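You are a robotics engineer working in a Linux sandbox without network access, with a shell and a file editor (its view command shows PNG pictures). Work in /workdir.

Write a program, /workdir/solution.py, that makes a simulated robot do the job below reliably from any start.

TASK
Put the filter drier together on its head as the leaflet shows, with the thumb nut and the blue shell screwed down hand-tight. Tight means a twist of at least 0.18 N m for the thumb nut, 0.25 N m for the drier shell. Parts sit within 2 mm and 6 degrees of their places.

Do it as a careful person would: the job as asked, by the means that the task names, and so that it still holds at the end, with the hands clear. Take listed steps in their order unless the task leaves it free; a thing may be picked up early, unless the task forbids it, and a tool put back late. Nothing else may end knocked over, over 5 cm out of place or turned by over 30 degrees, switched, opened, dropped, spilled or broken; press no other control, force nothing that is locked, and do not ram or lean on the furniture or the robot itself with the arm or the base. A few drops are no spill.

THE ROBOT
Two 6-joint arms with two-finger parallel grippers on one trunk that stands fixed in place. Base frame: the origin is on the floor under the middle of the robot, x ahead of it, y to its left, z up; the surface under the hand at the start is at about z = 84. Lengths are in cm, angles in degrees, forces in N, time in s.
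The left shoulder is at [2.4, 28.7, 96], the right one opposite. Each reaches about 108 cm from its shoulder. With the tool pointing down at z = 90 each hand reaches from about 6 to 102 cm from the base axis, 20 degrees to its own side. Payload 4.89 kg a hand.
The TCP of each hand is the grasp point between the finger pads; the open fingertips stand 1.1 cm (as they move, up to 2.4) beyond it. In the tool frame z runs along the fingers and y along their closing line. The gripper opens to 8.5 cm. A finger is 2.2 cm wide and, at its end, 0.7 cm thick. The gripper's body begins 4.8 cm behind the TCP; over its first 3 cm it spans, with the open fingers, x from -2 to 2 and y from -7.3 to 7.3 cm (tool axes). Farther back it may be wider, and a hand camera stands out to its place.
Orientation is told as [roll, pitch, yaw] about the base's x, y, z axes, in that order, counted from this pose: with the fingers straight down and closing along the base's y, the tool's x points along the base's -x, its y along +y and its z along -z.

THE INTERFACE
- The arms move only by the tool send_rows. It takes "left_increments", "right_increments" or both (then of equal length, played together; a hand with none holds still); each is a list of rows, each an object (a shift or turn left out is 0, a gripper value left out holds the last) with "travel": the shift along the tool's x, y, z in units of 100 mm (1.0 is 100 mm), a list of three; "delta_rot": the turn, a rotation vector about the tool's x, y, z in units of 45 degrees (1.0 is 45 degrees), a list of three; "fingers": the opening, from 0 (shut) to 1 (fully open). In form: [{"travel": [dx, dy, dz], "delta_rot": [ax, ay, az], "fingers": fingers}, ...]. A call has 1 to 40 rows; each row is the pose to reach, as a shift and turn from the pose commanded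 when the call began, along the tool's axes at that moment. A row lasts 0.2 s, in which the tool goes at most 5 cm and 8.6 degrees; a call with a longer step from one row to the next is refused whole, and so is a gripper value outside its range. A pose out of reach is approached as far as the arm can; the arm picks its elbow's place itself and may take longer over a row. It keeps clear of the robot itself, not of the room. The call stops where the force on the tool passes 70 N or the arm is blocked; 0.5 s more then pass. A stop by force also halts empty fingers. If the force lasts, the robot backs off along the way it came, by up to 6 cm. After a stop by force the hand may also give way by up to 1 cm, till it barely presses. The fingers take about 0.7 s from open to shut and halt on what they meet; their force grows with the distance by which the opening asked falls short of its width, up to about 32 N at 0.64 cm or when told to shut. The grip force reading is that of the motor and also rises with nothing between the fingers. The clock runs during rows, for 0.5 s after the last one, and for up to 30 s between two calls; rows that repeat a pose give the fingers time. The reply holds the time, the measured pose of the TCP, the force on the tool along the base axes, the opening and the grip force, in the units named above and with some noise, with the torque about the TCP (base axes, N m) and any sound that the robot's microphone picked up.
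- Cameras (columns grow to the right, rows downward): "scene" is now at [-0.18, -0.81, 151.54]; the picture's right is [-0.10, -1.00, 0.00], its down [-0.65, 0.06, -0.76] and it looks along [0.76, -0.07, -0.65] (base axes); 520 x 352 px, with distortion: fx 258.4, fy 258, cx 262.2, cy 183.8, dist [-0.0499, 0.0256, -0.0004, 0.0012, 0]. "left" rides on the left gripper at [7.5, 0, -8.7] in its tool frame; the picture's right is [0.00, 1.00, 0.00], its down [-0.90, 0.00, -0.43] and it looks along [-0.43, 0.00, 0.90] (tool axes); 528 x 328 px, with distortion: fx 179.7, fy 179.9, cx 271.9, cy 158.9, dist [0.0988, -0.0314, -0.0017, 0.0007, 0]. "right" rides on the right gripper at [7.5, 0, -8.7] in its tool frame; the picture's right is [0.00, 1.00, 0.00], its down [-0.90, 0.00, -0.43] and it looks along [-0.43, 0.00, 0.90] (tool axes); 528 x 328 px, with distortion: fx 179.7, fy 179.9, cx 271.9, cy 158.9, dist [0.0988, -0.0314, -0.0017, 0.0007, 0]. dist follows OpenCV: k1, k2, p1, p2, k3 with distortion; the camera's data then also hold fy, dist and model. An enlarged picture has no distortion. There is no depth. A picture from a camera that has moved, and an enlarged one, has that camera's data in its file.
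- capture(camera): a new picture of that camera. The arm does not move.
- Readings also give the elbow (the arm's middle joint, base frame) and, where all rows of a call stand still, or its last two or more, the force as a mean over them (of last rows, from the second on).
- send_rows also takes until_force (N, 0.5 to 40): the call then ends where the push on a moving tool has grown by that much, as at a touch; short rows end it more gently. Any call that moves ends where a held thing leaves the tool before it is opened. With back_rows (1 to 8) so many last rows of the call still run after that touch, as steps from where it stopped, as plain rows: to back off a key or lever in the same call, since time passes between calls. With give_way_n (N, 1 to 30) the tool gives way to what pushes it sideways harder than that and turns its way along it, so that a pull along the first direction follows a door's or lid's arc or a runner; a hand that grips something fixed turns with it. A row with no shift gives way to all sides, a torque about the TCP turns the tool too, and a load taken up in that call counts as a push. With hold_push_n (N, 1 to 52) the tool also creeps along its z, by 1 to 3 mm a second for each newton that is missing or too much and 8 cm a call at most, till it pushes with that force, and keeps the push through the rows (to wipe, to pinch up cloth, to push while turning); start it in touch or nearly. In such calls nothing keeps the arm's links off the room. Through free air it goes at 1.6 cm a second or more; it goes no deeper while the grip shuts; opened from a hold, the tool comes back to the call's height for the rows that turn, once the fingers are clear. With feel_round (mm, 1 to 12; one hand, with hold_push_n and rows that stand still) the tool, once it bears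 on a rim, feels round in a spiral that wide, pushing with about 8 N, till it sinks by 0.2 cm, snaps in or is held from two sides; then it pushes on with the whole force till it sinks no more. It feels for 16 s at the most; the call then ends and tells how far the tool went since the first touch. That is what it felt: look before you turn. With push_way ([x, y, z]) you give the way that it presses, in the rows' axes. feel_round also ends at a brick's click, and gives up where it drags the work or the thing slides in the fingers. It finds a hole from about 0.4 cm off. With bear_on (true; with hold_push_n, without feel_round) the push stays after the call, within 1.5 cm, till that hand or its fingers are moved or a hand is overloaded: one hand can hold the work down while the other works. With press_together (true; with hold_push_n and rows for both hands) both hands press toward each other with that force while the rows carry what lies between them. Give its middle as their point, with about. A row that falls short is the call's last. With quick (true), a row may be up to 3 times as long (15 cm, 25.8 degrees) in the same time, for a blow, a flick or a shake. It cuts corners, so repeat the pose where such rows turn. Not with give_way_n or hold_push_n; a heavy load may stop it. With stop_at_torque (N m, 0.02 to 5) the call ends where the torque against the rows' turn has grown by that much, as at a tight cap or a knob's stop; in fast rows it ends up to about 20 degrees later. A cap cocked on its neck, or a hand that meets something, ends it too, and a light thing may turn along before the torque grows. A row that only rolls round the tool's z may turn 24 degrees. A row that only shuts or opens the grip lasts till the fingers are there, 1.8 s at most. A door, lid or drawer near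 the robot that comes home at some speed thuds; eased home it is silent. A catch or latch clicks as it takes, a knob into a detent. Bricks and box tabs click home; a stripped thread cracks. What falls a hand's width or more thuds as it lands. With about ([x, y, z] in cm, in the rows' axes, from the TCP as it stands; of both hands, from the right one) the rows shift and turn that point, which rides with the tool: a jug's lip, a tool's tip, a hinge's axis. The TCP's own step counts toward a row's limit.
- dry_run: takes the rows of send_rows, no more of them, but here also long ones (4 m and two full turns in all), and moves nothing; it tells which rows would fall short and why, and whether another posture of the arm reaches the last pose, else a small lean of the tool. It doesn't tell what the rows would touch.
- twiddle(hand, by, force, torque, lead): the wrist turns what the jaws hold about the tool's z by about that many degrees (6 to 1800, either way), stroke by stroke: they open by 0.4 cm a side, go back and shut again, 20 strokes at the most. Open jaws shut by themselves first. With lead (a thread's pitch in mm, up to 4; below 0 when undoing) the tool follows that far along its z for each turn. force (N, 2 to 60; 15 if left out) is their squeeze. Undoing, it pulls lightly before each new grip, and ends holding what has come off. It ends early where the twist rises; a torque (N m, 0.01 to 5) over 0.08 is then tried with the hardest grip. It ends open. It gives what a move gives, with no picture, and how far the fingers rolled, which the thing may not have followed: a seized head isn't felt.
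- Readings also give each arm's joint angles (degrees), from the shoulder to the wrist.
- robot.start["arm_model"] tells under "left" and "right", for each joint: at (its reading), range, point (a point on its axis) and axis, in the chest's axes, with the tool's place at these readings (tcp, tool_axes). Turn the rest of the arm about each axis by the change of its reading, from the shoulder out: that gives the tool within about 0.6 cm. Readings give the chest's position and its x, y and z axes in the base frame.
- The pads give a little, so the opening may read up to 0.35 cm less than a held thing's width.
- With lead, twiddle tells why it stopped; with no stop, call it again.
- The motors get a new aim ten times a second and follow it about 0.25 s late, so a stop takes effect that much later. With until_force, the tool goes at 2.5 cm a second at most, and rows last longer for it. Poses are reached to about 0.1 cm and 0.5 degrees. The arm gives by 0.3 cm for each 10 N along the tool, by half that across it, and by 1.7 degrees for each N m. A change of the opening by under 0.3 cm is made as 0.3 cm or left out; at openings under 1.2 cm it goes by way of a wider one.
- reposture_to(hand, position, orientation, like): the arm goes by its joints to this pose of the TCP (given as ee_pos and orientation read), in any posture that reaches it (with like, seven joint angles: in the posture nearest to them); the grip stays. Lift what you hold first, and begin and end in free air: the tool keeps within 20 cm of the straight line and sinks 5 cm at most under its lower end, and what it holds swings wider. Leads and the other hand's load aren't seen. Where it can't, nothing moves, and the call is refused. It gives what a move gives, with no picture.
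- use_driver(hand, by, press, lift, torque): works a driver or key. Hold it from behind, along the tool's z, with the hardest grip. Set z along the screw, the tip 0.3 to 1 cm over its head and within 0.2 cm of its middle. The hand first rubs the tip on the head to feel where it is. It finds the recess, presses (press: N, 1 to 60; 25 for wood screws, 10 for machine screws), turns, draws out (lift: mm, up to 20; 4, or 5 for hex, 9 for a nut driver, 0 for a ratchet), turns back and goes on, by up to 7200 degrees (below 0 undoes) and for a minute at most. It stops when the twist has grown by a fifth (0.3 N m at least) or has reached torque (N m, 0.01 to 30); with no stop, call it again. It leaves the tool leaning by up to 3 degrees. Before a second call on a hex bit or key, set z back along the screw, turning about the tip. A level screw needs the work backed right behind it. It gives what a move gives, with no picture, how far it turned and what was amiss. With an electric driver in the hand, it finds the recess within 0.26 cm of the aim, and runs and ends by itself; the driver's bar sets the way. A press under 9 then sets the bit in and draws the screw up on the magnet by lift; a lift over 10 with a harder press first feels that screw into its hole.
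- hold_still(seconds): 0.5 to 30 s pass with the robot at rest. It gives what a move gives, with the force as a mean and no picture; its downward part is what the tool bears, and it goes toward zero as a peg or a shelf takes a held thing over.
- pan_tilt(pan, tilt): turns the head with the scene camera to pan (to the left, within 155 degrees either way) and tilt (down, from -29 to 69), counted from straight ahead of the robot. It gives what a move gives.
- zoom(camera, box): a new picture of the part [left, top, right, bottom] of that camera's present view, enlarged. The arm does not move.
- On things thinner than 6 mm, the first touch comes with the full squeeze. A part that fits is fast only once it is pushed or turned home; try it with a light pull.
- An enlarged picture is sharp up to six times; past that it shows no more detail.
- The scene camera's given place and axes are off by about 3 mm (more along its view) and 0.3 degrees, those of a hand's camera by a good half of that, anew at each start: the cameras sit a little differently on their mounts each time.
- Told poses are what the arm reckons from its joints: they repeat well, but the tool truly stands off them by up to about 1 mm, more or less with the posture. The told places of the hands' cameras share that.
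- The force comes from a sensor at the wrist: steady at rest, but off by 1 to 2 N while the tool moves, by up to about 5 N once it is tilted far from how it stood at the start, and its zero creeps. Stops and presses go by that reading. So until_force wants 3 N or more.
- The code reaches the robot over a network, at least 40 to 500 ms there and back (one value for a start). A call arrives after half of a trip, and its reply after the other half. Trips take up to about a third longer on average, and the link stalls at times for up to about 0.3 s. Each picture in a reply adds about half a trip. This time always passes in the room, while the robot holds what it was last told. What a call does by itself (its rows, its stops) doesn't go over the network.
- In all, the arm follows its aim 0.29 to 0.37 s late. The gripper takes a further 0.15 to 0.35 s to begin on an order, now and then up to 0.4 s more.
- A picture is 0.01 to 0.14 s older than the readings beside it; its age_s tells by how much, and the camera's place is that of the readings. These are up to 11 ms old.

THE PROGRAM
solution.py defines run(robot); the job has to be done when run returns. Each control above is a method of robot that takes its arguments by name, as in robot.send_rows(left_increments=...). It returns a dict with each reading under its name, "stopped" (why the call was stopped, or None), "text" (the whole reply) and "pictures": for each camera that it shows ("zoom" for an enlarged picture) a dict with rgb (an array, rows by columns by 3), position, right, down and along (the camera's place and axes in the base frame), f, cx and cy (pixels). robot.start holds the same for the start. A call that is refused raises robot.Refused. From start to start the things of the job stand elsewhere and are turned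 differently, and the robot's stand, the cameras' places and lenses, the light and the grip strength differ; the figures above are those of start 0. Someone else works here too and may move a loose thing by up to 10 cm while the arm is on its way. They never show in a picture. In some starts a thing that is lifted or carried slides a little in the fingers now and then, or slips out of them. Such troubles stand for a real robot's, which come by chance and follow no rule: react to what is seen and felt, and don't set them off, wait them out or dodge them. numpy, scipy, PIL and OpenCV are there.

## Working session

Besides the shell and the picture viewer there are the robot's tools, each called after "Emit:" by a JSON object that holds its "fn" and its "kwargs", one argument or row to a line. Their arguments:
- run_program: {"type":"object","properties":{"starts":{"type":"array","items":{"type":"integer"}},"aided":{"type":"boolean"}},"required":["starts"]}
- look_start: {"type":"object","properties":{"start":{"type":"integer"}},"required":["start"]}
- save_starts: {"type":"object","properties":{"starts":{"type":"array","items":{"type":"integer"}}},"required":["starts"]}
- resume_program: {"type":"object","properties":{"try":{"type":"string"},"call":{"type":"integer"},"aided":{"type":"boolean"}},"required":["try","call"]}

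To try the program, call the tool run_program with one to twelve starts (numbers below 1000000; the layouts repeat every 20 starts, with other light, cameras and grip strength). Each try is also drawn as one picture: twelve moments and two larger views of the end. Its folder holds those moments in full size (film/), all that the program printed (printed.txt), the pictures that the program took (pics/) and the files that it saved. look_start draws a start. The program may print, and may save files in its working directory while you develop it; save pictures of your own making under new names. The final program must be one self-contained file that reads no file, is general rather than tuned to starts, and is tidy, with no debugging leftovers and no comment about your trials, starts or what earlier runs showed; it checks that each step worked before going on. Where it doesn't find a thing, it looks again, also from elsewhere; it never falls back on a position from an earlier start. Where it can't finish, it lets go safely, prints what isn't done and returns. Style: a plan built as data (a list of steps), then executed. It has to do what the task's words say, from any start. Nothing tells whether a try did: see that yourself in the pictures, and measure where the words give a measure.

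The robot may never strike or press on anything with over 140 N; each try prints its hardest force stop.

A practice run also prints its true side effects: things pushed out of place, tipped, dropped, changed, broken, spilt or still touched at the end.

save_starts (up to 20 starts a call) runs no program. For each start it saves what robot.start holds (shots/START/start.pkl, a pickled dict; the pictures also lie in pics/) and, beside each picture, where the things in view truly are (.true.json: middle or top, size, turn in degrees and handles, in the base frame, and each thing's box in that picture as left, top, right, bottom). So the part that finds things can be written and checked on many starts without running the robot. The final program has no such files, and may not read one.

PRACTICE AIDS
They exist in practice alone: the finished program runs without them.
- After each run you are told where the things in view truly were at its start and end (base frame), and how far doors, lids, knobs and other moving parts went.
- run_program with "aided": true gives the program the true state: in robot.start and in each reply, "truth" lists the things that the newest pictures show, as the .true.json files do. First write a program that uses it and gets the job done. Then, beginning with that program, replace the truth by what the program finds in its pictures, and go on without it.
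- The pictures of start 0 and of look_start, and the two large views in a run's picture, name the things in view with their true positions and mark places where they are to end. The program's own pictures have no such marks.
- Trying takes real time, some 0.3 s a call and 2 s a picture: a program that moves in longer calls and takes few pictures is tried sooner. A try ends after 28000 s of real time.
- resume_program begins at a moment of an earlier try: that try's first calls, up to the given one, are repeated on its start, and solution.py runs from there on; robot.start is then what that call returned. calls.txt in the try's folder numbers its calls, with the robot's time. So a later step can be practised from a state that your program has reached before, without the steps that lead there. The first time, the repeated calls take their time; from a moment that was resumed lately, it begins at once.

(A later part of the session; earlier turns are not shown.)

```bash
cd /workdir && cat src/c_arm.py src/e_plan.py
```

```text
# ---------------------------------------------------------------- the arms

FULL_OPENING = 8.5
PALM = 4.8                                  # behind the TCP
CAMERA_PLACE = np.array([7.5, 0.0, -8.7])   # in the tool's frame


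def fingertip(opening):
    """How far the fingertips stand beyond the TCP; the linkage carries them on an arc."""
    return np.sqrt(5.75 ** 2 - (opening / 2 - 0.55) ** 2) - 3.3


def beads(start, end, radius):
    """A rod as a string of spheres (x, y, z, radius)."""
    count = int(norm(np.subtract(end, start)) / (0.9 * radius)) + 2
    return np.c_[np.linspace(start, end, count), np.full(count, radius)]


def finger_spheres(opening):
    tip, y = fingertip(opening), opening / 2
    rods = [beads([x, s * (y + 0.4), tip - 0.4], [x, s * (y + 0.4), tip - 3.5], 0.4)
            for s, x in product((-1, 1), (-0.7, 0, 0.7))]
    rods += [beads([x, s * (y + 0.7), tip - 1.7], [x, s * (y + 1.0), tip - 3.7], 0.55)
             for s, x in product((-1, 1), (-0.55, 0.55))]
    return np.vstack(rods)


def gripper_spheres(opening):
    """Linkage, body, camera and connector, without the fingertips."""
    tip, y = fingertip(opening), opening / 2
    rods = [beads([0, 0, -11.5], [0, 0, -20], 4.2), beads([4.5, 0, -12], [7.8, 0, -10], 1.0),
            beads([7.9, 0, -9.4], [8.2, 0, -10.1], 1.8), beads([-5, 0, -9], [-5, 0, -11], 2.2),
            beads([0, -2, -6.9], [0, 2, -6.9], 2.1), beads([0, -2, -9], [0, 2, -9], 2.9)]
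    for s, x in product((-1, 1), (-1, 1)):
        knuckle = [0.6 * x, s * (y + 2.3), tip - 5.1]
        elbow = [0.6 * x, s * (5.4 + 0.25 * y), tip - 9.3 - 0.2 * y]
        rods += [beads([0.6 * x, s * (y + 0.9), tip - 4.3], knuckle, 0.8), beads(knuckle, elbow, 0.85),
                 beads([1.2 * x, s * (y + 0.8), tip - 4.5], [1.2 * x, s * 1.3, -7.6], 0.8)]
    return np.vstack(rods)


def placed(pose, spheres):
    return np.c_[pose.point(spheres[:, :3]), spheres[:, 3]]


class Linkage:
    """Kinematics of one arm, elbow up. The left arm is the right one's mirror image."""
    JOINTS = [0, 1, 3, 4, 5, 6]

    def __init__(self, start, side):
        model = start["arm_model"][side]
        point, axis = np.array(model["point"]), np.array(model["axis"])
        self.mirror = np.array([1.0, -1.0 if side == "left" else 1.0, 1.0])
        self.base = (np.array(start["chest position"]) + point[0]) * self.mirror
        self.upper = norm(np.cross(point[3] - point[1], axis[1]))
        self.fore = norm(np.cross(point[4] - point[3], axis[1]))
        self.offset = abs((point[5] - point[0]) @ axis[1])
        self.wrist = abs((point[6] - point[5]) @ axis[5])
        self.tool = abs((np.array(model["tcp"]) - point[5]) @ axis[6])
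        self.low, self.high = np.array(model["range"])[self.JOINTS].T
        self.low[[2, 4]] = 10, 15           # keep off the stretched elbow and the straight wrist
        self.high[4] = 165

    def _mirrored(self, pose):
        return Pose(pose.p * self.mirror, pose.R * np.outer(self.mirror, self.mirror))

    def chain(self, q):
        """The tool's pose and the links as spheres."""
        pitch = q[1] + q[2] - q[3]
        out, side = heading(q[0]), heading(q[0] + 90)

        def link(angle, length):
            return length * (np.sin(np.radians(angle)) * out + np.cos(np.radians(angle)) * UP)
        elbow = self.base + link(q[1], self.upper)
        first = elbow + link(q[1] + q[2], self.fore)
        second = first + self.offset * side
        ahead = link(pitch + 90, 1.0)
        third = second + self.wrist * ahead
        R = (Rotation.from_euler("ZYX", [q[0], pitch, 90 - q[4]], degrees=True).as_matrix()
             @ turn(UP, -q[5]) @ FINGERS_DOWN)
        spheres = np.vstack([beads(elbow, first, 4.8), beads(first - 1.5 * side, second, 5.0),
                             beads(second - 2.5 * ahead, third, 4.8),
                             beads(third - 2.5 * R[:, 2], third + 3 * R[:, 2], 4.8)])
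        spheres[:, :3] *= self.mirror
        return self._mirrored(Pose(third + self.tool * R[:, 2], R)), spheres

    def solve(self, pose, margin=4.0):
        """Joint angles for a pose, or None where it is out of reach."""
        pose = self._mirrored(pose)
        x, y, z = pose.p - self.tool * pose.R[:, 2] - self.base
        if np.hypot(x, y) < self.offset + 10:
            return None
        swivel = bearing([x, y]) - np.degrees(np.arcsin(self.offset / np.hypot(x, y)))
        M = turn(UP, -swivel) @ pose.R @ FINGERS_DOWN
        pitch, lean, roll = np.degrees([np.arctan2(M[0, 2], M[2, 2]), np.arcsin(np.clip(-M[1, 2], -1, 1)),
                                        np.arctan2(M[1, 0], M[1, 1])])
        reach = np.sqrt(x * x + y * y - self.offset ** 2) - self.wrist * np.cos(np.radians(pitch))
        rise = z + self.wrist * np.sin(np.radians(pitch))
        cosine = (reach ** 2 + rise ** 2 - self.upper ** 2 - self.fore ** 2) / (2 * self.upper * self.fore)
        if abs(cosine) > 1:
            return None
        bend = np.arccos(cosine)
        shoulder = np.degrees(np.arctan2(reach, rise) - np.arctan2(self.fore * np.sin(bend),
                                                                   self.upper + self.fore * cosine))
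        q = np.array([swivel, shoulder, np.degrees(bend), shoulder + np.degrees(bend) - pitch, 90 - lean, -roll])
        return q if np.all((q > self.low + margin) & (q < self.high - margin)) else None

    def strain(self, q):
        """Zero in a comfortable posture, growing toward the ends of the joints' ranges."""
        room = np.minimum(q - self.low, self.high - q)
        return float(np.sum(np.clip(1 - room / 25, 0, 1) ** 2))


class Arm:
    """One arm with its gripper: keeps the readings and turns poses into rows."""
    MAX_ROWS = 40

    def __init__(self, robot, side):
        self.robot, self.side = robot, side
        self.linkage = Linkage(robot.start, side)
        self.held = None                    # the part in the jaws, in the tool's frame
        self._read(robot.start)
        self.aim = self.pose                # what the arm was last told

    def _read(self, reply):
        def get(name):
            return np.array(reply[f"{self.side}_{name}"], float)
        axes = Rotation.from_euler("xyz", get("orientation"), degrees=True).as_matrix() @ FINGERS_DOWN
        self.pose = Pose(get("ee_pos"), axes)
        self.joints = get("joint angles")[Linkage.JOINTS]
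        self.opening = float(get("opening"))
        self.force, self.moment = get("wrist_force"), get("moment")
        self.reply = reply
        return reply["stopped"]

    def _send(self, rows, **options):
        return self._read(self.robot.send_rows(**{f"{self.side}_increments": rows}, **options))

    def play(self, poses, **options):
        """Goes through the poses, one to a row. Returns why it was stopped, or None."""
        while poses:
            start, rows = self.aim, []
            for pose in poses[:self.MAX_ROWS]:
                spin = rotation_vector(start.R.T @ pose.R)
                if norm(spin) > 150:
                    break
                rows.append({"travel": list((pose.p - start.p) @ start.R / 10), "delta_rot": list(spin / 45)})
            self.aim, poses = poses[len(rows) - 1], poses[len(rows):]
            stopped = self._send(rows, **options)
            if stopped or "hold_push_n" in options or norm(self.aim.p - self.pose.p) > 1.0:
                straight = norm(rotation_vector(self.aim.R.T @ self.pose.R)) < 1.0
                self.aim = Pose(self.pose.p, self.aim.R if straight else self.pose.R)
                return stopped
        return None

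    def line(self, goal, step=1.5, **options):
        """A straight move of `step` cm to a row."""
        spin = norm(rotation_vector(self.aim.R.T @ goal.R))
        count = int(max(norm(goal.p - self.aim.p) / step, spin / 5)) + 1
        poses = [self.aim.blend(goal, k / count) for k in range(1, count + 1)]
        return self.play(poses + [goal], **options)

    def settle(self, goal, point=(0.0, 0.0, 0.0)):
        """Brings a point of the tool as near to where the goal puts it as the arm can be told."""
        self.line(goal, 1.0)
        for _ in range(2):
            miss = goal.point(point) - self.pose.point(point)
            if norm(miss) < 0.04 or norm(miss) > 0.6:
                break
            self.line(self.aim.shifted(miss))

    def grip(self, opening):
        self._send([{"fingers": float(np.clip(opening / FULL_OPENING, 0, 1))}])

    def holds(self, part):
        return abs(self.opening - part.width) < (0.3 if part is RING else 0.35)

    def rest(self, seconds=0.5):
        self._read(self.robot.hold_still(seconds=seconds))

    def twiddle(self, **options):
        stopped = self._read(self.robot.twiddle(hand=self.side, **options))
        self.aim = self.pose
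        return stopped


# ---------------------------------------------------------------- grasps and paths

RING_LEAN = 28.0        # the tool leans out over the ring's wall, to stay off the rod
HOVER = 6.0             # a grasp is begun from so far back
ABOVE_ROD = 2.0         # a part is carried in with its foot so far over the rod
CLUTTER_MARGIN = 1.0


class Room:
    """What is known of the bench."""

    def __init__(self):
        self.head, self.head_yaw = None, 0.0
        self.stand, self.stand_yaw = None, 0.0      # the yaw is that of its rails
        self.clutter = np.zeros((0, 3))             # everything that is not of the kit
        self.spots = {}

    def seat(self, part, z=None):
        return Spot(part, at_height(self.head, part.rest if z is None else z), UP)

    def head_points(self):
        def column(radius, foot, top):
            return drum(at_height(self.head, (foot + top) / 2), UP, radius, top - foot)
        return np.vstack([slab(at_height(self.head, PLATE_TOP + 0.3), self.head_yaw, PLATE_HALF),
                          column(SHOULDER_RADIUS, PLATE_TOP, SHOULDER_TOP),
                          column(BOSS_RADIUS, SHOULDER_TOP, BOSS_TOP), column(ROD_RADIUS, BOSS_TOP, ROD_TOP),
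                          drum(at_height(self.head, BENCH + 2.2), heading(self.head_yaw + 90), 1.1, 12.6)])

    def stand_points(self):
        return np.vstack([slab(at_height(self.stand, RAIL_TOP), self.stand_yaw, (STAND_HALF + 0.3, 1.5)),
                          slab(at_height(self.stand, BENCH + 0.3), self.stand_yaw, (STAND_HALF, STAND_HALF))])

    def obstacles(self, without=None):
        points = [spot.surface() for part, spot in self.spots.items() if part is not without]
        if self.head is not None:
            points.append(self.head_points())
        if self.stand is not None and without is not RING:
            points.append(self.stand_points())
        return Obstacles(np.vstack(points + [np.zeros((0, 3))]), self.clutter)


class Obstacles:
    def __init__(self, kit, clutter):
        self.trees = [(cKDTree(points), margin)
                      for points, margin in ((kit, 0.0), (clutter, CLUTTER_MARGIN)) if len(points)]

    def gap(self, spheres, bench=True):
        """The least distance from the spheres to anything."""
        gaps = [np.min(spheres[:, 2] - spheres[:, 3]) - BENCH if bench else 9.0]
        for tree, margin in self.trees:
            distance = tree.query(spheres[:, :3], distance_upper_bound=10)[0]
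            gaps.append(np.min(distance - spheres[:, 3]) - margin)
        return min(gaps)

    def cost(self, arm, pose, opening, fingers=True):
        """What speaks against standing at a pose: infinite where it can't be done."""
        q = arm.linkage.solve(pose)
        if q is None:
            return np.inf
        links, body = arm.linkage.chain(q)[1], placed(pose, gripper_spheres(opening))
        forearm = links[:10]
        own = np.min(norm(body[:, None, :3] - forearm[:, :3], axis=-1) - body[:, 3:] - forearm[:, 3])
        gap = min(self.gap(body), self.gap(links) - 1.0, own - 1.0)
        if fingers:
            gap = min(gap, self.gap(placed(pose, finger_spheres(opening)), bench=False))
        return arm.linkage.strain(q) + 4 * max(1 - gap / 2.0, 0) ** 2 if gap > 0.05 else np.inf


@dataclass
class Grasp:
    pose: Pose
    opening: float      # of the jaws on the way in
    cost: float
    spot: Spot

    @property
    def held(self):
        return self.spot.into(self.pose)


def lowest_corner(opening, tilt):
    """How far the fingers reach down under the TCP."""
    return fingertip(opening) * np.cos(np.radians(tilt)) + 1.1 * abs(np.sin(np.radians(tilt)))


def ring_grasps(spot, room):
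    """By the wall, with the very ends of the fingers; on the stand, beside its rails."""
    raised = spot.centre[2] > BENCH + 1.0
    sides = ([room.stand_yaw + a + b for a, b in product((-90, 90), (-20, 0, 20))]
             if raised else range(0, 360, 30))
    for side, flip in product(sides, (0, 180)):
        lean, depth = (RING_LEAN, 0.4) if raised else (0.0, spot.centre[2] - BENCH + 0.03)
        R = turn(heading(side + 90), lean) @ tool_axes(side + 90 + flip)
        wall = spot.centre + 2.65 * heading(side)
        skew = abs(heading(side) @ heading(room.stand_yaw)) if raised else 0.0
        yield Grasp(Pose(wall - (fingertip(0.6) - depth) * R[:, 2], R), 1.3, skew, spot)


def standing_grasps(spot):
    part = spot.part
    for yaw, tilt in product(range(0, 360, 15), (0, 15, 30, 45, -20, -45)):
        R = tool_axes(yaw, tilt)
        if part.height > 3:
            p = spot.centre + (part.height / 2 - 1.4) * UP - (fingertip(part.width) - 1.3) * R[:, 2]
        else:
            p = spot.centre - (fingertip(part.width) - 1.1 * abs(np.tan(np.radians(tilt)))) * R[:, 2]
            p[2] = spot.centre[2] - part.height / 2 + 0.2 + lowest_corner(part.width, tilt)
        yield Grasp(Pose(p, R), part.width + 1.7, abs(tilt) / 30, spot)


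def lying_grasps(spot):
    """Slanted toward the end that is to go down, so that the part can be stood up."""
    part = spot.part
    for end in [spot] if part is SHELL else [spot, spot.flipped()]:
        for flip, slant in product((0, 180), (45, 35, 25, 12, 0)):
            R = tool_axes(bearing(end.axis) + flip, -slant if flip else slant)
            middle = end.centre + min(part.height / 6, 1.8) * end.axis
            height = max(lowest_corner(part.width, slant) + BENCH + 0.3 - middle[2], 0.4)
            p = middle - R[:, 2] * height / np.cos(np.radians(slant))
            yield Grasp(Pose(p, R), min(part.width + 2.2, FULL_OPENING), (45 - slant) / 30 + flip / 180, end)


def grasps(spot, room):
    if spot.part is RING:
        return list(ring_grasps(spot, room))
    return list(lying_grasps(spot) if spot.lying else standing_grasps(spot))


def carrying(held, target, spin):
    """The tool's pose that brings the held part to the target, spun about the target's axis."""
    R = turn(target.axis, spin) @ swing(held.axis, target.axis)
    return Pose(target.centre - R @ held.centre, R)


def release_height(held):
    """How far down the rod a part can be taken before the rod would meet the palm."""
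    if held.part is RING:
        return BOSS_TOP + 0.35
    if angle_between(held.axis, -UP) > 27:
        return held.part.rest
    return max(held.part.rest, ROD_TOP + 0.4 - PALM - held.centre[2])


def staging_height(part):
    return ROD_TOP + ABOVE_ROD + part.height / 2


def release_opening(part):
    return 1.3 if part is RING else min(part.width + (2.2 if part is SHELL else 1.2), FULL_OPENING)


def best_berth(arm, held, target, rise, obstacles):
    """The cost and pose of the best way to lower the held part by `rise` onto the target."""
    best = np.inf, None
    for spin in range(0, 360, 15):
        pose, opening = carrying(held, target, spin), release_opening(held.part)
        cost = obstacles.cost(arm, pose.shifted(rise * UP), held.part.width, fingers=False)
        if cost < best[0]:
            cost += obstacles.cost(arm, pose, opening, fingers=False)
        if cost < best[0]:
            cost += obstacles.cost(arm, pose.backed(HOVER), opening, fingers=False)
            cost += abs(arm.linkage.solve(pose)[5]) / 300 if cost < np.inf else 0
        if cost < best[0]:
            best = cost, pose
    return best


def berth_on_head(arm, held, room, obstacles):
    z = release_height(held)
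    return best_berth(arm, held, room.seat(held.part, z), staging_height(held.part) - z, obstacles)


def reachable_grasps(arms, spot, room, obstacles):
    """(cost, arm, grasp), the cheapest first."""
    options = []
    for arm, grasp in product(arms, grasps(spot, room)):
        cost = grasp.cost + obstacles.cost(arm, grasp.pose, grasp.opening)
        for pose in (grasp.pose.backed(HOVER), grasp.pose.shifted(4 * UP)):
            if cost < np.inf:
                cost += obstacles.cost(arm, pose, grasp.opening) / 2
        if cost < np.inf:
            options.append((cost + abs(arm.linkage.solve(grasp.pose)[5]) / 300, arm, grasp))
    return sorted(options, key=lambda option: option[0])


def choose_grasp(options, berth_cost):
    """The cheapest of the grasps, counting in how the part can then be put down."""
    known, best = {}, (np.inf, None, None)
    for cost, arm, grasp in options:
        if cost >= best[0]:
            break
        key = arm.side, tuple(np.round(grasp.held.axis, 1) + 0.0)
        if key not in known:
            known[key] = berth_cost(arm, grasp.held)
        if cost + known[key] < best[0]:
            best = cost + known[key], arm, grasp
    return best[1:]


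def ease(share):
    share = np.clip(share, 0, 1)
    return share * share * (3 - 2 * share)


def route(arm, goal, obstacles):
    """Poses from where the arm is to the goal, by its joints, lifted as far as things in the way ask."""
    first, last = arm.joints, arm.linkage.solve(goal, margin=0)
    if last is None:
        raise Setback(f"a pose is out of the {arm.side} arm's reach")
    hand = [finger_spheres(arm.opening), gripper_spheres(arm.opening)]
    if arm.held:
        hand.append(np.insert(arm.held.surface(1.2), 3, 0.2, axis=1))
    hand = np.vstack(hand)
    share = np.linspace(0, 1, 61)[:, None]
    best = -np.inf, None
    for lift in (0, 3, 6, 10, 15, 22):
        joints = (first + (last - first) * (ease((share - 0.15) / 0.7) if lift else share)
                  - lift * ease(np.minimum(share, 1 - share) / 0.25) * [0, 1, 0, 1, 0, 0])
        poses, links = zip(*map(arm.linkage.chain, joints))
        gaps = np.array([obstacles.gap(np.vstack([placed(p, hand), s])) for p, s in zip(poses, links)])
        places = np.array([pose.p for pose in poses])
        wanted = np.minimum(2.5, np.minimum(gaps[0] + 0.3 * norm(places - places[0], axis=1),
                                            gaps[-1] + 0.3 * norm(places - places[-1], axis=1)))
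        spare = np.min(gaps - wanted)
        if spare > best[0]:
            best = spare, joints, poses
        if spare > -0.2:
            break
    _, joints, poses = best
    pace = 3.0 if arm.held else 4.2
    steps = [max(norm(b.p - a.p) / pace, norm(rotation_vector(a.R.T @ b.R)) / 7.0, 1e-6)
             for a, b in zip(poses, poses[1:])]
    length = np.r_[0, np.cumsum(steps)]
    count = int(length[-1]) + 4
    speed = np.minimum(np.minimum(np.arange(count), np.arange(count)[::-1]) + 1, 3)
    marks = length[-1] * np.cumsum(speed)[:-1] / speed.sum()
    joints = np.array([np.interp(marks, length, q) for q in joints.T]).T
    return [arm.linkage.chain(q)[0] for q in joints] + [goal, goal]
```

```bash
cd /workdir && cat src/d1_outline.py src/d2_fit.py src/d3_find.py
```

```text
# ---------------------------------------------------------------- outlines
# An outline is a set of curves (..., curve, point, xyz) with weights, as seen from `eye`.
# `t` runs along each curve from -1 to 1; the first four curves border on the background.
# Centres and axes may be whole arrays of guesses.

COARSE, FINE = (np.linspace(-1, 1, 2 * count + 1)[1::2] for count in (11, 41))
PORTS = PORT_CIRCLE * heading(np.arange(30, 390, 60))


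def dot(a, b):
    return np.sum(a * b, -1, keepdims=True)


def drum_outline(part, centre, axis, eye, t):
    along = dot(eye - centre, axis)
    radial = eye - centre - along * axis
    u = unit(radial)
    frame = np.stack([u, np.cross(axis, u), axis], -2)
    edge = np.arccos(part.radius / np.maximum(norm(radial, axis=-1, keepdims=True), part.radius))
    near, half = np.where(along > 0, 1.0, -1.0), part.height / 2
    facing, sided = abs(along) > half + 0.3, edge > 0.1
    ends = [(part.radius, near * half), (part.radius, -near * half)]
    levels, wall, bore = half * t, part.radius, 2.0 * facing
    if part is SHELL:
        ends = [(np.where(z > 0, SHELL_WALL, r), np.minimum(z, half - SHELL_DOME)) for r, z in ends]
        levels = (half - SHELL_DOME / 2) * t - SHELL_DOME / 2
        wall, bore = np.where(levels < SHELL_COLLAR - half, part.radius, SHELL_WALL), facing & (near < 0)
    curves = [(*ends[0], np.pi + (np.pi - edge) * t, facing), (*ends[1], edge * t, 0.7), (wall, levels, edge, sided),
              (wall, levels, -edge, sided), (*ends[0], edge * t, 1.0), (part.bore, near * half, np.pi * t, bore)]
    shape = along.shape[:-1] + t.shape
    radius, level, angle, weight = (np.stack([np.broadcast_to(value, shape) for value in values], -2)
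                                    for values in zip(*curves))
    local = np.stack([radius * np.cos(angle), radius * np.sin(angle), level], -1)
    return centre[..., None, None, :] + local @ frame[..., None, :, :], weight


def ring_outline(centre, axis, eye, t):
    centre, axis = centre[..., None, None, :], axis[..., None, None, :]
    u = unit(np.cross(axis, eye - centre + [0.01, 0, 0]))
    v = np.cross(axis, u)
    angle = np.pi * (t + np.array([[0], [2]]))[..., None] / 2
    cord = centre + (RING.radius - RING_CORD) * (np.cos(angle) * u + np.sin(angle) * v)
    side = RING_CORD * unit(np.cross(np.cos(angle) * v - np.sin(angle) * u, eye - cord))
    return np.concatenate([cord + side, cord - side], -3), 1.0


def fixture_outline(part, centre, axis, t):
    def circle(radius, z, middle=np.zeros(3)):
        return middle + (z - BENCH) * UP + radius * heading(180 * t)

    def lines(x, y, z):
        return [np.c_[x * t, np.full_like(t, side), np.full_like(t, z - BENCH)] for side in (-y, y)]

    def rectangle(x, y, z):
        return lines(x, y, z) + [line[:, [1, 0, 2]] for line in lines(y, x, z)]

    if part is PORT:
        curves = [circle(PORT_RADIUS, BOSS_TOP)]
    elif part is HEAD:
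        curves = rectangle(*PLATE_HALF, PLATE_TOP) + [circle(PORT_RADIUS, BOSS_TOP, port) for port in PORTS]
        curves += [circle(BOSS_RADIUS, BOSS_TOP - 0.1), circle(SHOULDER_RADIUS, SHOULDER_TOP - 0.15)]
    else:
        curves = rectangle(STAND_HALF, STAND_HALF, STAND_TOP)
        curves += [line for y in RAIL_SIDES for line in lines(STAND_HALF, y, RAIL_TOP)]
    frame = np.stack([axis, np.cross(UP, axis), np.broadcast_to(UP, axis.shape)], -2)
    return centre[..., None, None, :] + np.array(curves) @ frame[..., None, :, :], 1.0


def outline(part, centre, axis, eye, t):
    centre, axis = np.broadcast_arrays(centre, axis)
    if part in PARTS:
        return ring_outline(centre, axis, eye, t) if part is RING else drum_outline(part, centre, axis, eye, t)
    return fixture_outline(part, centre, axis, t)


# ---------------------------------------------------------------- fitting outlines to pictures

CHANNELS = np.array([[1 / 3, 1 / 3, 1 / 3], [2.5, -2.5, 0], [0.5, 0.5, -1]], np.float32)
FAINT_EDGE = 0.12       # a step in log colour that counts half
score_of = attrgetter("score")


def blurred(image, sigma):
    return cv2.GaussianBlur(image, (0, 0), max(sigma, 0.3)).reshape(image.shape)


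def colour_key(logs, part):
    """From 0 to 1 for each pixel, how plainly it has the thing's colour."""
    red, green, blue = np.moveaxis(logs, -1, 0)
    if part is RING:
        key = (green - np.maximum(red, blue) - 0.08) / 0.35
    elif part is STAND:
        key = np.minimum(0.6 - abs(red - blue), np.median(green) - green) / 0.3
    else:
        key = (blue - red - 0.25) / 0.4
    return np.clip(key, 0, 1)


class Sight:
    """A picture, searched for one thing. `blockers` are spheres that stand in the way."""

    def __init__(self, view, part, blockers=()):
        self.view, self.part, self.blockers = view, part, np.reshape(blockers, (-1, 4))
        logs = np.log(view.rgb + 12)
        self.key = colour_key(logs, part)
        self.image = 0.5 * self.key[..., None] if part is RING else logs @ CHANNELS.T
        self.fields = {}

    def field(self, sigma):
        """For each pixel: the edge's doubled angle, as cosine and sine times its strength, and the strength."""
        sigma = 2 ** (round(2 * np.log2(max(sigma, 1.0))) / 2)
        if sigma not in self.fields:
            gy, gx = np.gradient(blurred(self.image, sigma) * np.float32(2.5 * sigma), axis=(0, 1))
            self.fields[sigma] = np.concatenate([dot(gx, gx) - dot(gy, gy), 2 * dot(gx, gy),
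                                                 dot(gx, gx) + dot(gy, gy)], -1)
        return self.fields[sigma]

    def trace(self, centre, axis, t=FINE):
        """Points of the outline, their pixels, the normals there and the weights."""
        curves, weight = outline(self.part, centre, axis, self.view.place, t)
        pixels = self.view.project(curves)
        tangent = np.gradient(pixels, axis=-2)
        weight = weight * norm(tangent, axis=-1)
        normals = unit(tangent)[..., ::-1] * [1, -1]
        lead = curves.shape[:-3]
        return (curves.reshape(*lead, -1, 3), pixels.reshape(*lead, -1, 2), normals.reshape(*lead, -1, 2),
                weight.reshape(*lead, -1))

    def unblocked(self, points):
        rays, offsets = points - self.view.place, self.blockers[:, :3] - self.view.place
        depth = unit(rays) @ offsets.T
        inside = self.blockers[:, 3] ** 2 - np.sum(offsets ** 2, -1) + depth ** 2
        entry = depth - np.sqrt(abs(inside))
        return ~np.any((inside > 0) & (entry > 3) & (entry < norm(rays, axis=-1)[:, None]), -1)

    def response(self, pixels, normals, sigma):
        """How well the edges at the pixels lie square to the normals, and how strong they are."""
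        field = self.view.sample(pixels, self.field(sigma))
        x, y = normals[..., 0], normals[..., 1]
        return field[..., 0] * (x * x - y * y) + field[..., 1] * 2 * x * y, field[..., 2]

    def match(self, centre, axis, blur):
        """From 0 to 1, how much of the outline lies within about `blur` cm of a fitting edge."""
        single = centre.ndim == 1
        points, pixels, normals, weight = self.trace(centre, axis, FINE if single else COARSE)
        aligned, strength = self.response(pixels, normals, blur * self.view.scale(points.reshape(-1, 3).mean(0)))
        seen = self.view.shows(pixels) & (self.unblocked(points) if single else True)
        total = np.maximum(np.sum(weight * seen, -1), 0.6 * np.sum(weight, -1)) + 1e-6
        return np.sum(weight * seen * aligned / (strength + FAINT_EDGE ** 2), -1) / total

    def cover(self, centre, axis):
        """From 0 to 1, how much more of the thing's colour lies inside the outline than around it."""
        _, pixels, _, weight = self.trace(centre, axis, COARSE)
        pixels, weight = pixels[..., :4 * len(COARSE), :], weight[..., :4 * len(COARSE)]
        middle = pixels.mean(-2, keepdims=True)
        step = sum(np.sign(1 - size) * self.view.sample(middle + size * (pixels - middle), self.key)
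                   for size in (0.8, 0.92, 1.08, 1.2)) / 2
        return np.maximum(np.sum(weight * step * self.view.shows(pixels), -1) / (np.sum(weight, -1) + 1e-6), 0)

    def nearest_edges(self, spot, reach):
        """For each point of the outline: its normal, the likeliest edge along it, a weight and the scale."""
        points, pixels, normals, weight = self.trace(spot.centre, spot.axis)
        scale = self.view.scale(points.mean(0))
        steps = np.linspace(-1, 1, 21) * max(reach * scale, 2.5)
        aligned = self.response(pixels[:, None] + steps[:, None] * normals[:, None], normals[:, None], steps[-1] / 8)[0]
        profile = np.sqrt(np.maximum(aligned, 0))
        before, middle, after = profile[:, :-2], profile[:, 1:-1], profile[:, 2:]
        merit = ((middle > before) & (middle >= after)) * middle / (middle + 2 * FAINT_EDGE)
        merit *= np.exp(-(steps[1:-1] / steps[-1]) ** 2)
        pick = np.arange(len(points)), merit.argmax(1)
        between = (after - before)[pick] / np.maximum(2 * (2 * middle - before - after)[pick], 1e-6)
        offset = steps[1:-1][pick[1]] + np.clip(between, -0.5, 0.5) * (steps[1] - steps[0])
        weight = np.sqrt(weight) * merit[pick] ** 2 * self.view.shows(pixels, 3) * self.unblocked(points)
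        return normals, pixels + offset[:, None] * normals, weight, steps[-1]


def freedom(shift, spin=(0, 0, 0), axes=np.eye(3)):
    """How far a thing may be off a guess: cm along and degrees about the given axes."""
    spread = np.kron(np.eye(2), axes) * np.r_[shift, spin]
    return spread[:, np.r_[shift, spin] > 0]


def varied(spot, spread, amounts):
    change = amounts @ spread.T
    spin = Rotation.from_rotvec(change[..., 3:], degrees=True)
    return spot.centre + change[..., :3], spin.apply(spot.axis)


def fit(sight, guess, spread, reach=0.5, start=0.0):
    """Draws the guess's outline onto the edges within `reach` cm, moving it only as `spread` allows."""
    count = spread.shape[1]
    amounts, probes = start + np.zeros(count), np.vstack([np.zeros(count), 0.01 * np.eye(count)])
    for span in np.geomspace(reach, 0.08, 7):
        centres, axes = varied(guess, spread, amounts + probes)
        normals, edges, weight, limit = sight.nearest_edges(Spot(guess.part, centres[0], axes[0]), span)
        misses = np.sum((sight.trace(centres, axes)[1] - edges) * normals, -1)
        miss, slope, step = misses[0], (misses[1:] - misses[0]).T / 0.01, np.zeros(count)
        for _ in range(6):
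            trust = 0.1 * weight / (1 + (4 * (miss + slope @ step) / limit) ** 2)
            step = -np.linalg.solve(slope.T * trust @ slope + np.eye(count), slope.T @ (trust * miss) + amounts)
        amounts = amounts + step
    centre, axis = varied(guess, spread, amounts)
    return Spot(guess.part, centre, axis, sight.match(centre, axis, 0.05))


def best_guesses(rate, centres, axes, apart, count):
    """Indices of the few guesses that are rated best, no two of them alike."""
    scores = np.concatenate([rate(centres[k:k + 2000], axes[k:k + 2000])
                             for k in range(0, len(centres), 2000)] + [np.zeros(0)])
    best = []
    while len(best) < count and scores.max(initial=0) > 0:
        k = scores.argmax()
        best.append(k)
        scores[(norm(centres - centres[k], axis=1) < apart) & (axes @ axes[k] > 0.9)] = 0
    return best


def locate(sight, guess, spread, tries=3000):
    """Searches all round a guess, then fits."""
    amounts = qmc.Halton(spread.shape[1], scramble=False).random(tries) * 4 - 2
    best = best_guesses(partial(sight.match, blur=0.15), *varied(guess, spread, amounts), 0.6, 3)
    return max((fit(sight, guess, spread, 0.45, start) for start in [0.0, *amounts[best]]), key=score_of)


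# ---------------------------------------------------------------- finding things

def see_ports(view, head):
    """Which of the boss's holes a picture shows whole, and their pixels."""
    head = locate(Sight(view, HEAD), head, freedom((0.45, 0.45, 0.15), (0, 0, 2)))
    sight = Sight(view, PORT, beads(at_height(head.centre, BOSS_TOP), at_height(head.centre, ROD_TOP), 0.45))
    seen = {}
    for index, port in enumerate(PORTS @ turn(UP, bearing(head.axis)).T):
        spot = fit(sight, Spot(PORT, head.centre + port, head.axis), freedom((0.1, 0.1, 0)), 0.12)
        if spot.score > 0.8 and sight.unblocked(sight.trace(spot.centre, spot.axis)[0]).all():
            seen[index] = view.project(spot.centre + (BOSS_TOP - BENCH) * UP)
    return seen


def solve_mount(views, head):
    """The correction of a hand camera's mount, and the head's middle, on which all its pictures agree."""
    sightings = [(view, seen) for view in views if len(seen := see_ports(view, head)) >= 3]
    if len(sightings) < 3:
        raise Setback("the holes in the head are not seen clearly")

    def misses(x):
        ports = at_height(head.centre[:2] + x[6:8], BOSS_TOP) + PORTS @ turn(UP, bearing(head.axis) + x[8]).T
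        pixels = [(view.remounted(x[:6]).project(ports[list(seen)]) - list(seen.values())).ravel()
                  for view, seen in sightings]
        return np.concatenate(pixels + [x[:6] / 0.2])
    result = least_squares(misses, np.zeros(9), loss="soft_l1")
    if np.median(abs(result.fun)) > 1.5:
        raise Setback("the pictures of the head do not agree")
    return result.x[:6], head.centre + np.r_[result.x[6:8], 0]


def disc(radius):
    return cv2.getStructuringElement(cv2.MORPH_ELLIPSE, (2 * int(radius) + 1,) * 2)


def resting_ways(part, fallen):
    """(height of the middle, axis) for the ways in which a thing may rest."""
    if part in (HEAD, STAND):
        return [(BENCH, axis) for axis in heading(np.arange(-90, 90, 10))]
    if part is RING:
        return [(BENCH + RING_CORD if fallen else RAIL_TOP + RING_CORD, UP)]
    if (part is SHELL) == fallen:
        return [(BENCH + part.height / 2, UP)]
    return [(BENCH + part.radius, axis) for axis in heading(np.arange(0, 360 if part is SHELL else 180, 10))]


def on_bench(spot, shift, spin=8):
    """The freedom of a thing that rests as the spot says."""
    return freedom((shift, shift, 0.03), (0, 0, spin * spot.lying))


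def search(view, part, middle, half, fallen=False):
    """Fits of a thing's outline at the most promising places within a rectangle of the bench."""
    sight, by_colour = Sight(view, part), part in (HEAD, STAND, SHELL)
    step, rate = (0.8, sight.cover) if by_colour else (0.4, partial(sight.match, blur=0.2))
    signs = cv2.blur(sight.key, (9, 9)) > 0.6 if by_colour else sight.field(2.0)[..., 2] > (2 * FAINT_EDGE) ** 2
    near = cv2.dilate(signs.astype(np.float32), np.ones((int(1.5 * part.radius * view.scale(middle)),) * 2))
    if part is RING:
        near = cv2.dilate(near, disc(view.scale(middle)))
    cells, centres, axes = slab(middle, 0, half, step), [], []
    for z, axis in resting_ways(part, fallen):
        places = cells + (z - BENCH) * UP
        pixels = view.project(places)
        centres.append(places[view.shows(pixels) & (view.sample(pixels, near) > 0.5)])
        axes.append(np.broadcast_to(axis, centres[-1].shape))
    centres, axes = np.vstack(centres), np.vstack(axes)
    found = []
    for k in best_guesses(rate, centres, axes, 2.5 * step, 8):
        guess = Spot(part, centres[k], axes[k])
        spot = locate(sight, guess, on_bench(guess, 0.7 * step, 5), 400)
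        if by_colour:
            spot.score = np.sqrt(max(spot.score, 0) * sight.cover(spot.centre, spot.axis))
        found.append(spot)
    return found


def opens_toward(view, shell):
    """Whether the end of the shell that faces the camera shows the mouth's inner rim and dark inside."""
    near = shell.axis * np.sign(shell.axis @ (view.place - shell.centre))
    sight = Sight(view, SHELL)
    shell = fit(sight, Spot(SHELL, shell.centre, -near), freedom((0.4, 0.4, 0.2), (1, 1, 2)))
    _, pixels, normals, _ = sight.trace(shell.centre, shell.axis)
    aligned, strength = sight.response(pixels[-len(FINE):], normals[-len(FINE):], 1.0)
    return np.mean(aligned / (strength + FAINT_EDGE ** 2))


def find_clutter(view, head, kit):
    """Points through all that may stand on the bench besides the kit (a list of point sets)."""
    logs = np.log(blurred(view.rgb, 0.7) + 12)
    scale, near = view.scale(head), view.project(slab(head, 0, (18, 24), 1.0))
    warm, light = logs[..., 0] - logs[..., 2], logs.mean(-1)
    dark = light < np.median(view.sample(near, light)) - 0.5
    wood = ~dark & (warm > 0.6 * np.median(view.sample(near, warm)))
    known = np.zeros(wood.shape, np.uint8)
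    for points in kit:
        cv2.fillConvexPoly(known, cv2.convexHull(view.project(points).astype(np.int32)), 1)
    known = cv2.dilate(known, disc(1.3 * scale)) > 0
    marked = (dark | (Sight(view, HEAD).field(1.0)[..., 2] > 0.1)) & ~known
    other = ~wood & ~known & (cv2.dilate(marked.astype(np.uint8), disc(3.5 * scale)) > 0)
    other = cv2.morphologyEx(other.astype(np.float32), cv2.MORPH_OPEN, disc(1))
    other = cv2.morphologyEx(other, cv2.MORPH_CLOSE, disc(2.5 * scale))

    cells = slab(head + [8, 0, 0], 0, (42, 66), 1.5)
    pixels = view.project(cells)
    bare = cv2.erode(wood.astype(np.float32), disc(1.5 * scale))
    top = cv2.convexHull(cells[view.shows(pixels) & (view.sample(pixels, bare) > 0.5), :2].astype(np.float32))
    cells = cells[[cv2.pointPolygonTest(top, cell, False) >= 0 for cell in cells[:, :2].tolist()]]
    columns = cells[:, None] + np.arange(0.5, 31, 1.5)[:, None] * UP
    return columns[np.logical_and.accumulate(view.sample(view.project(columns), other) > 0.5, axis=1)]
```

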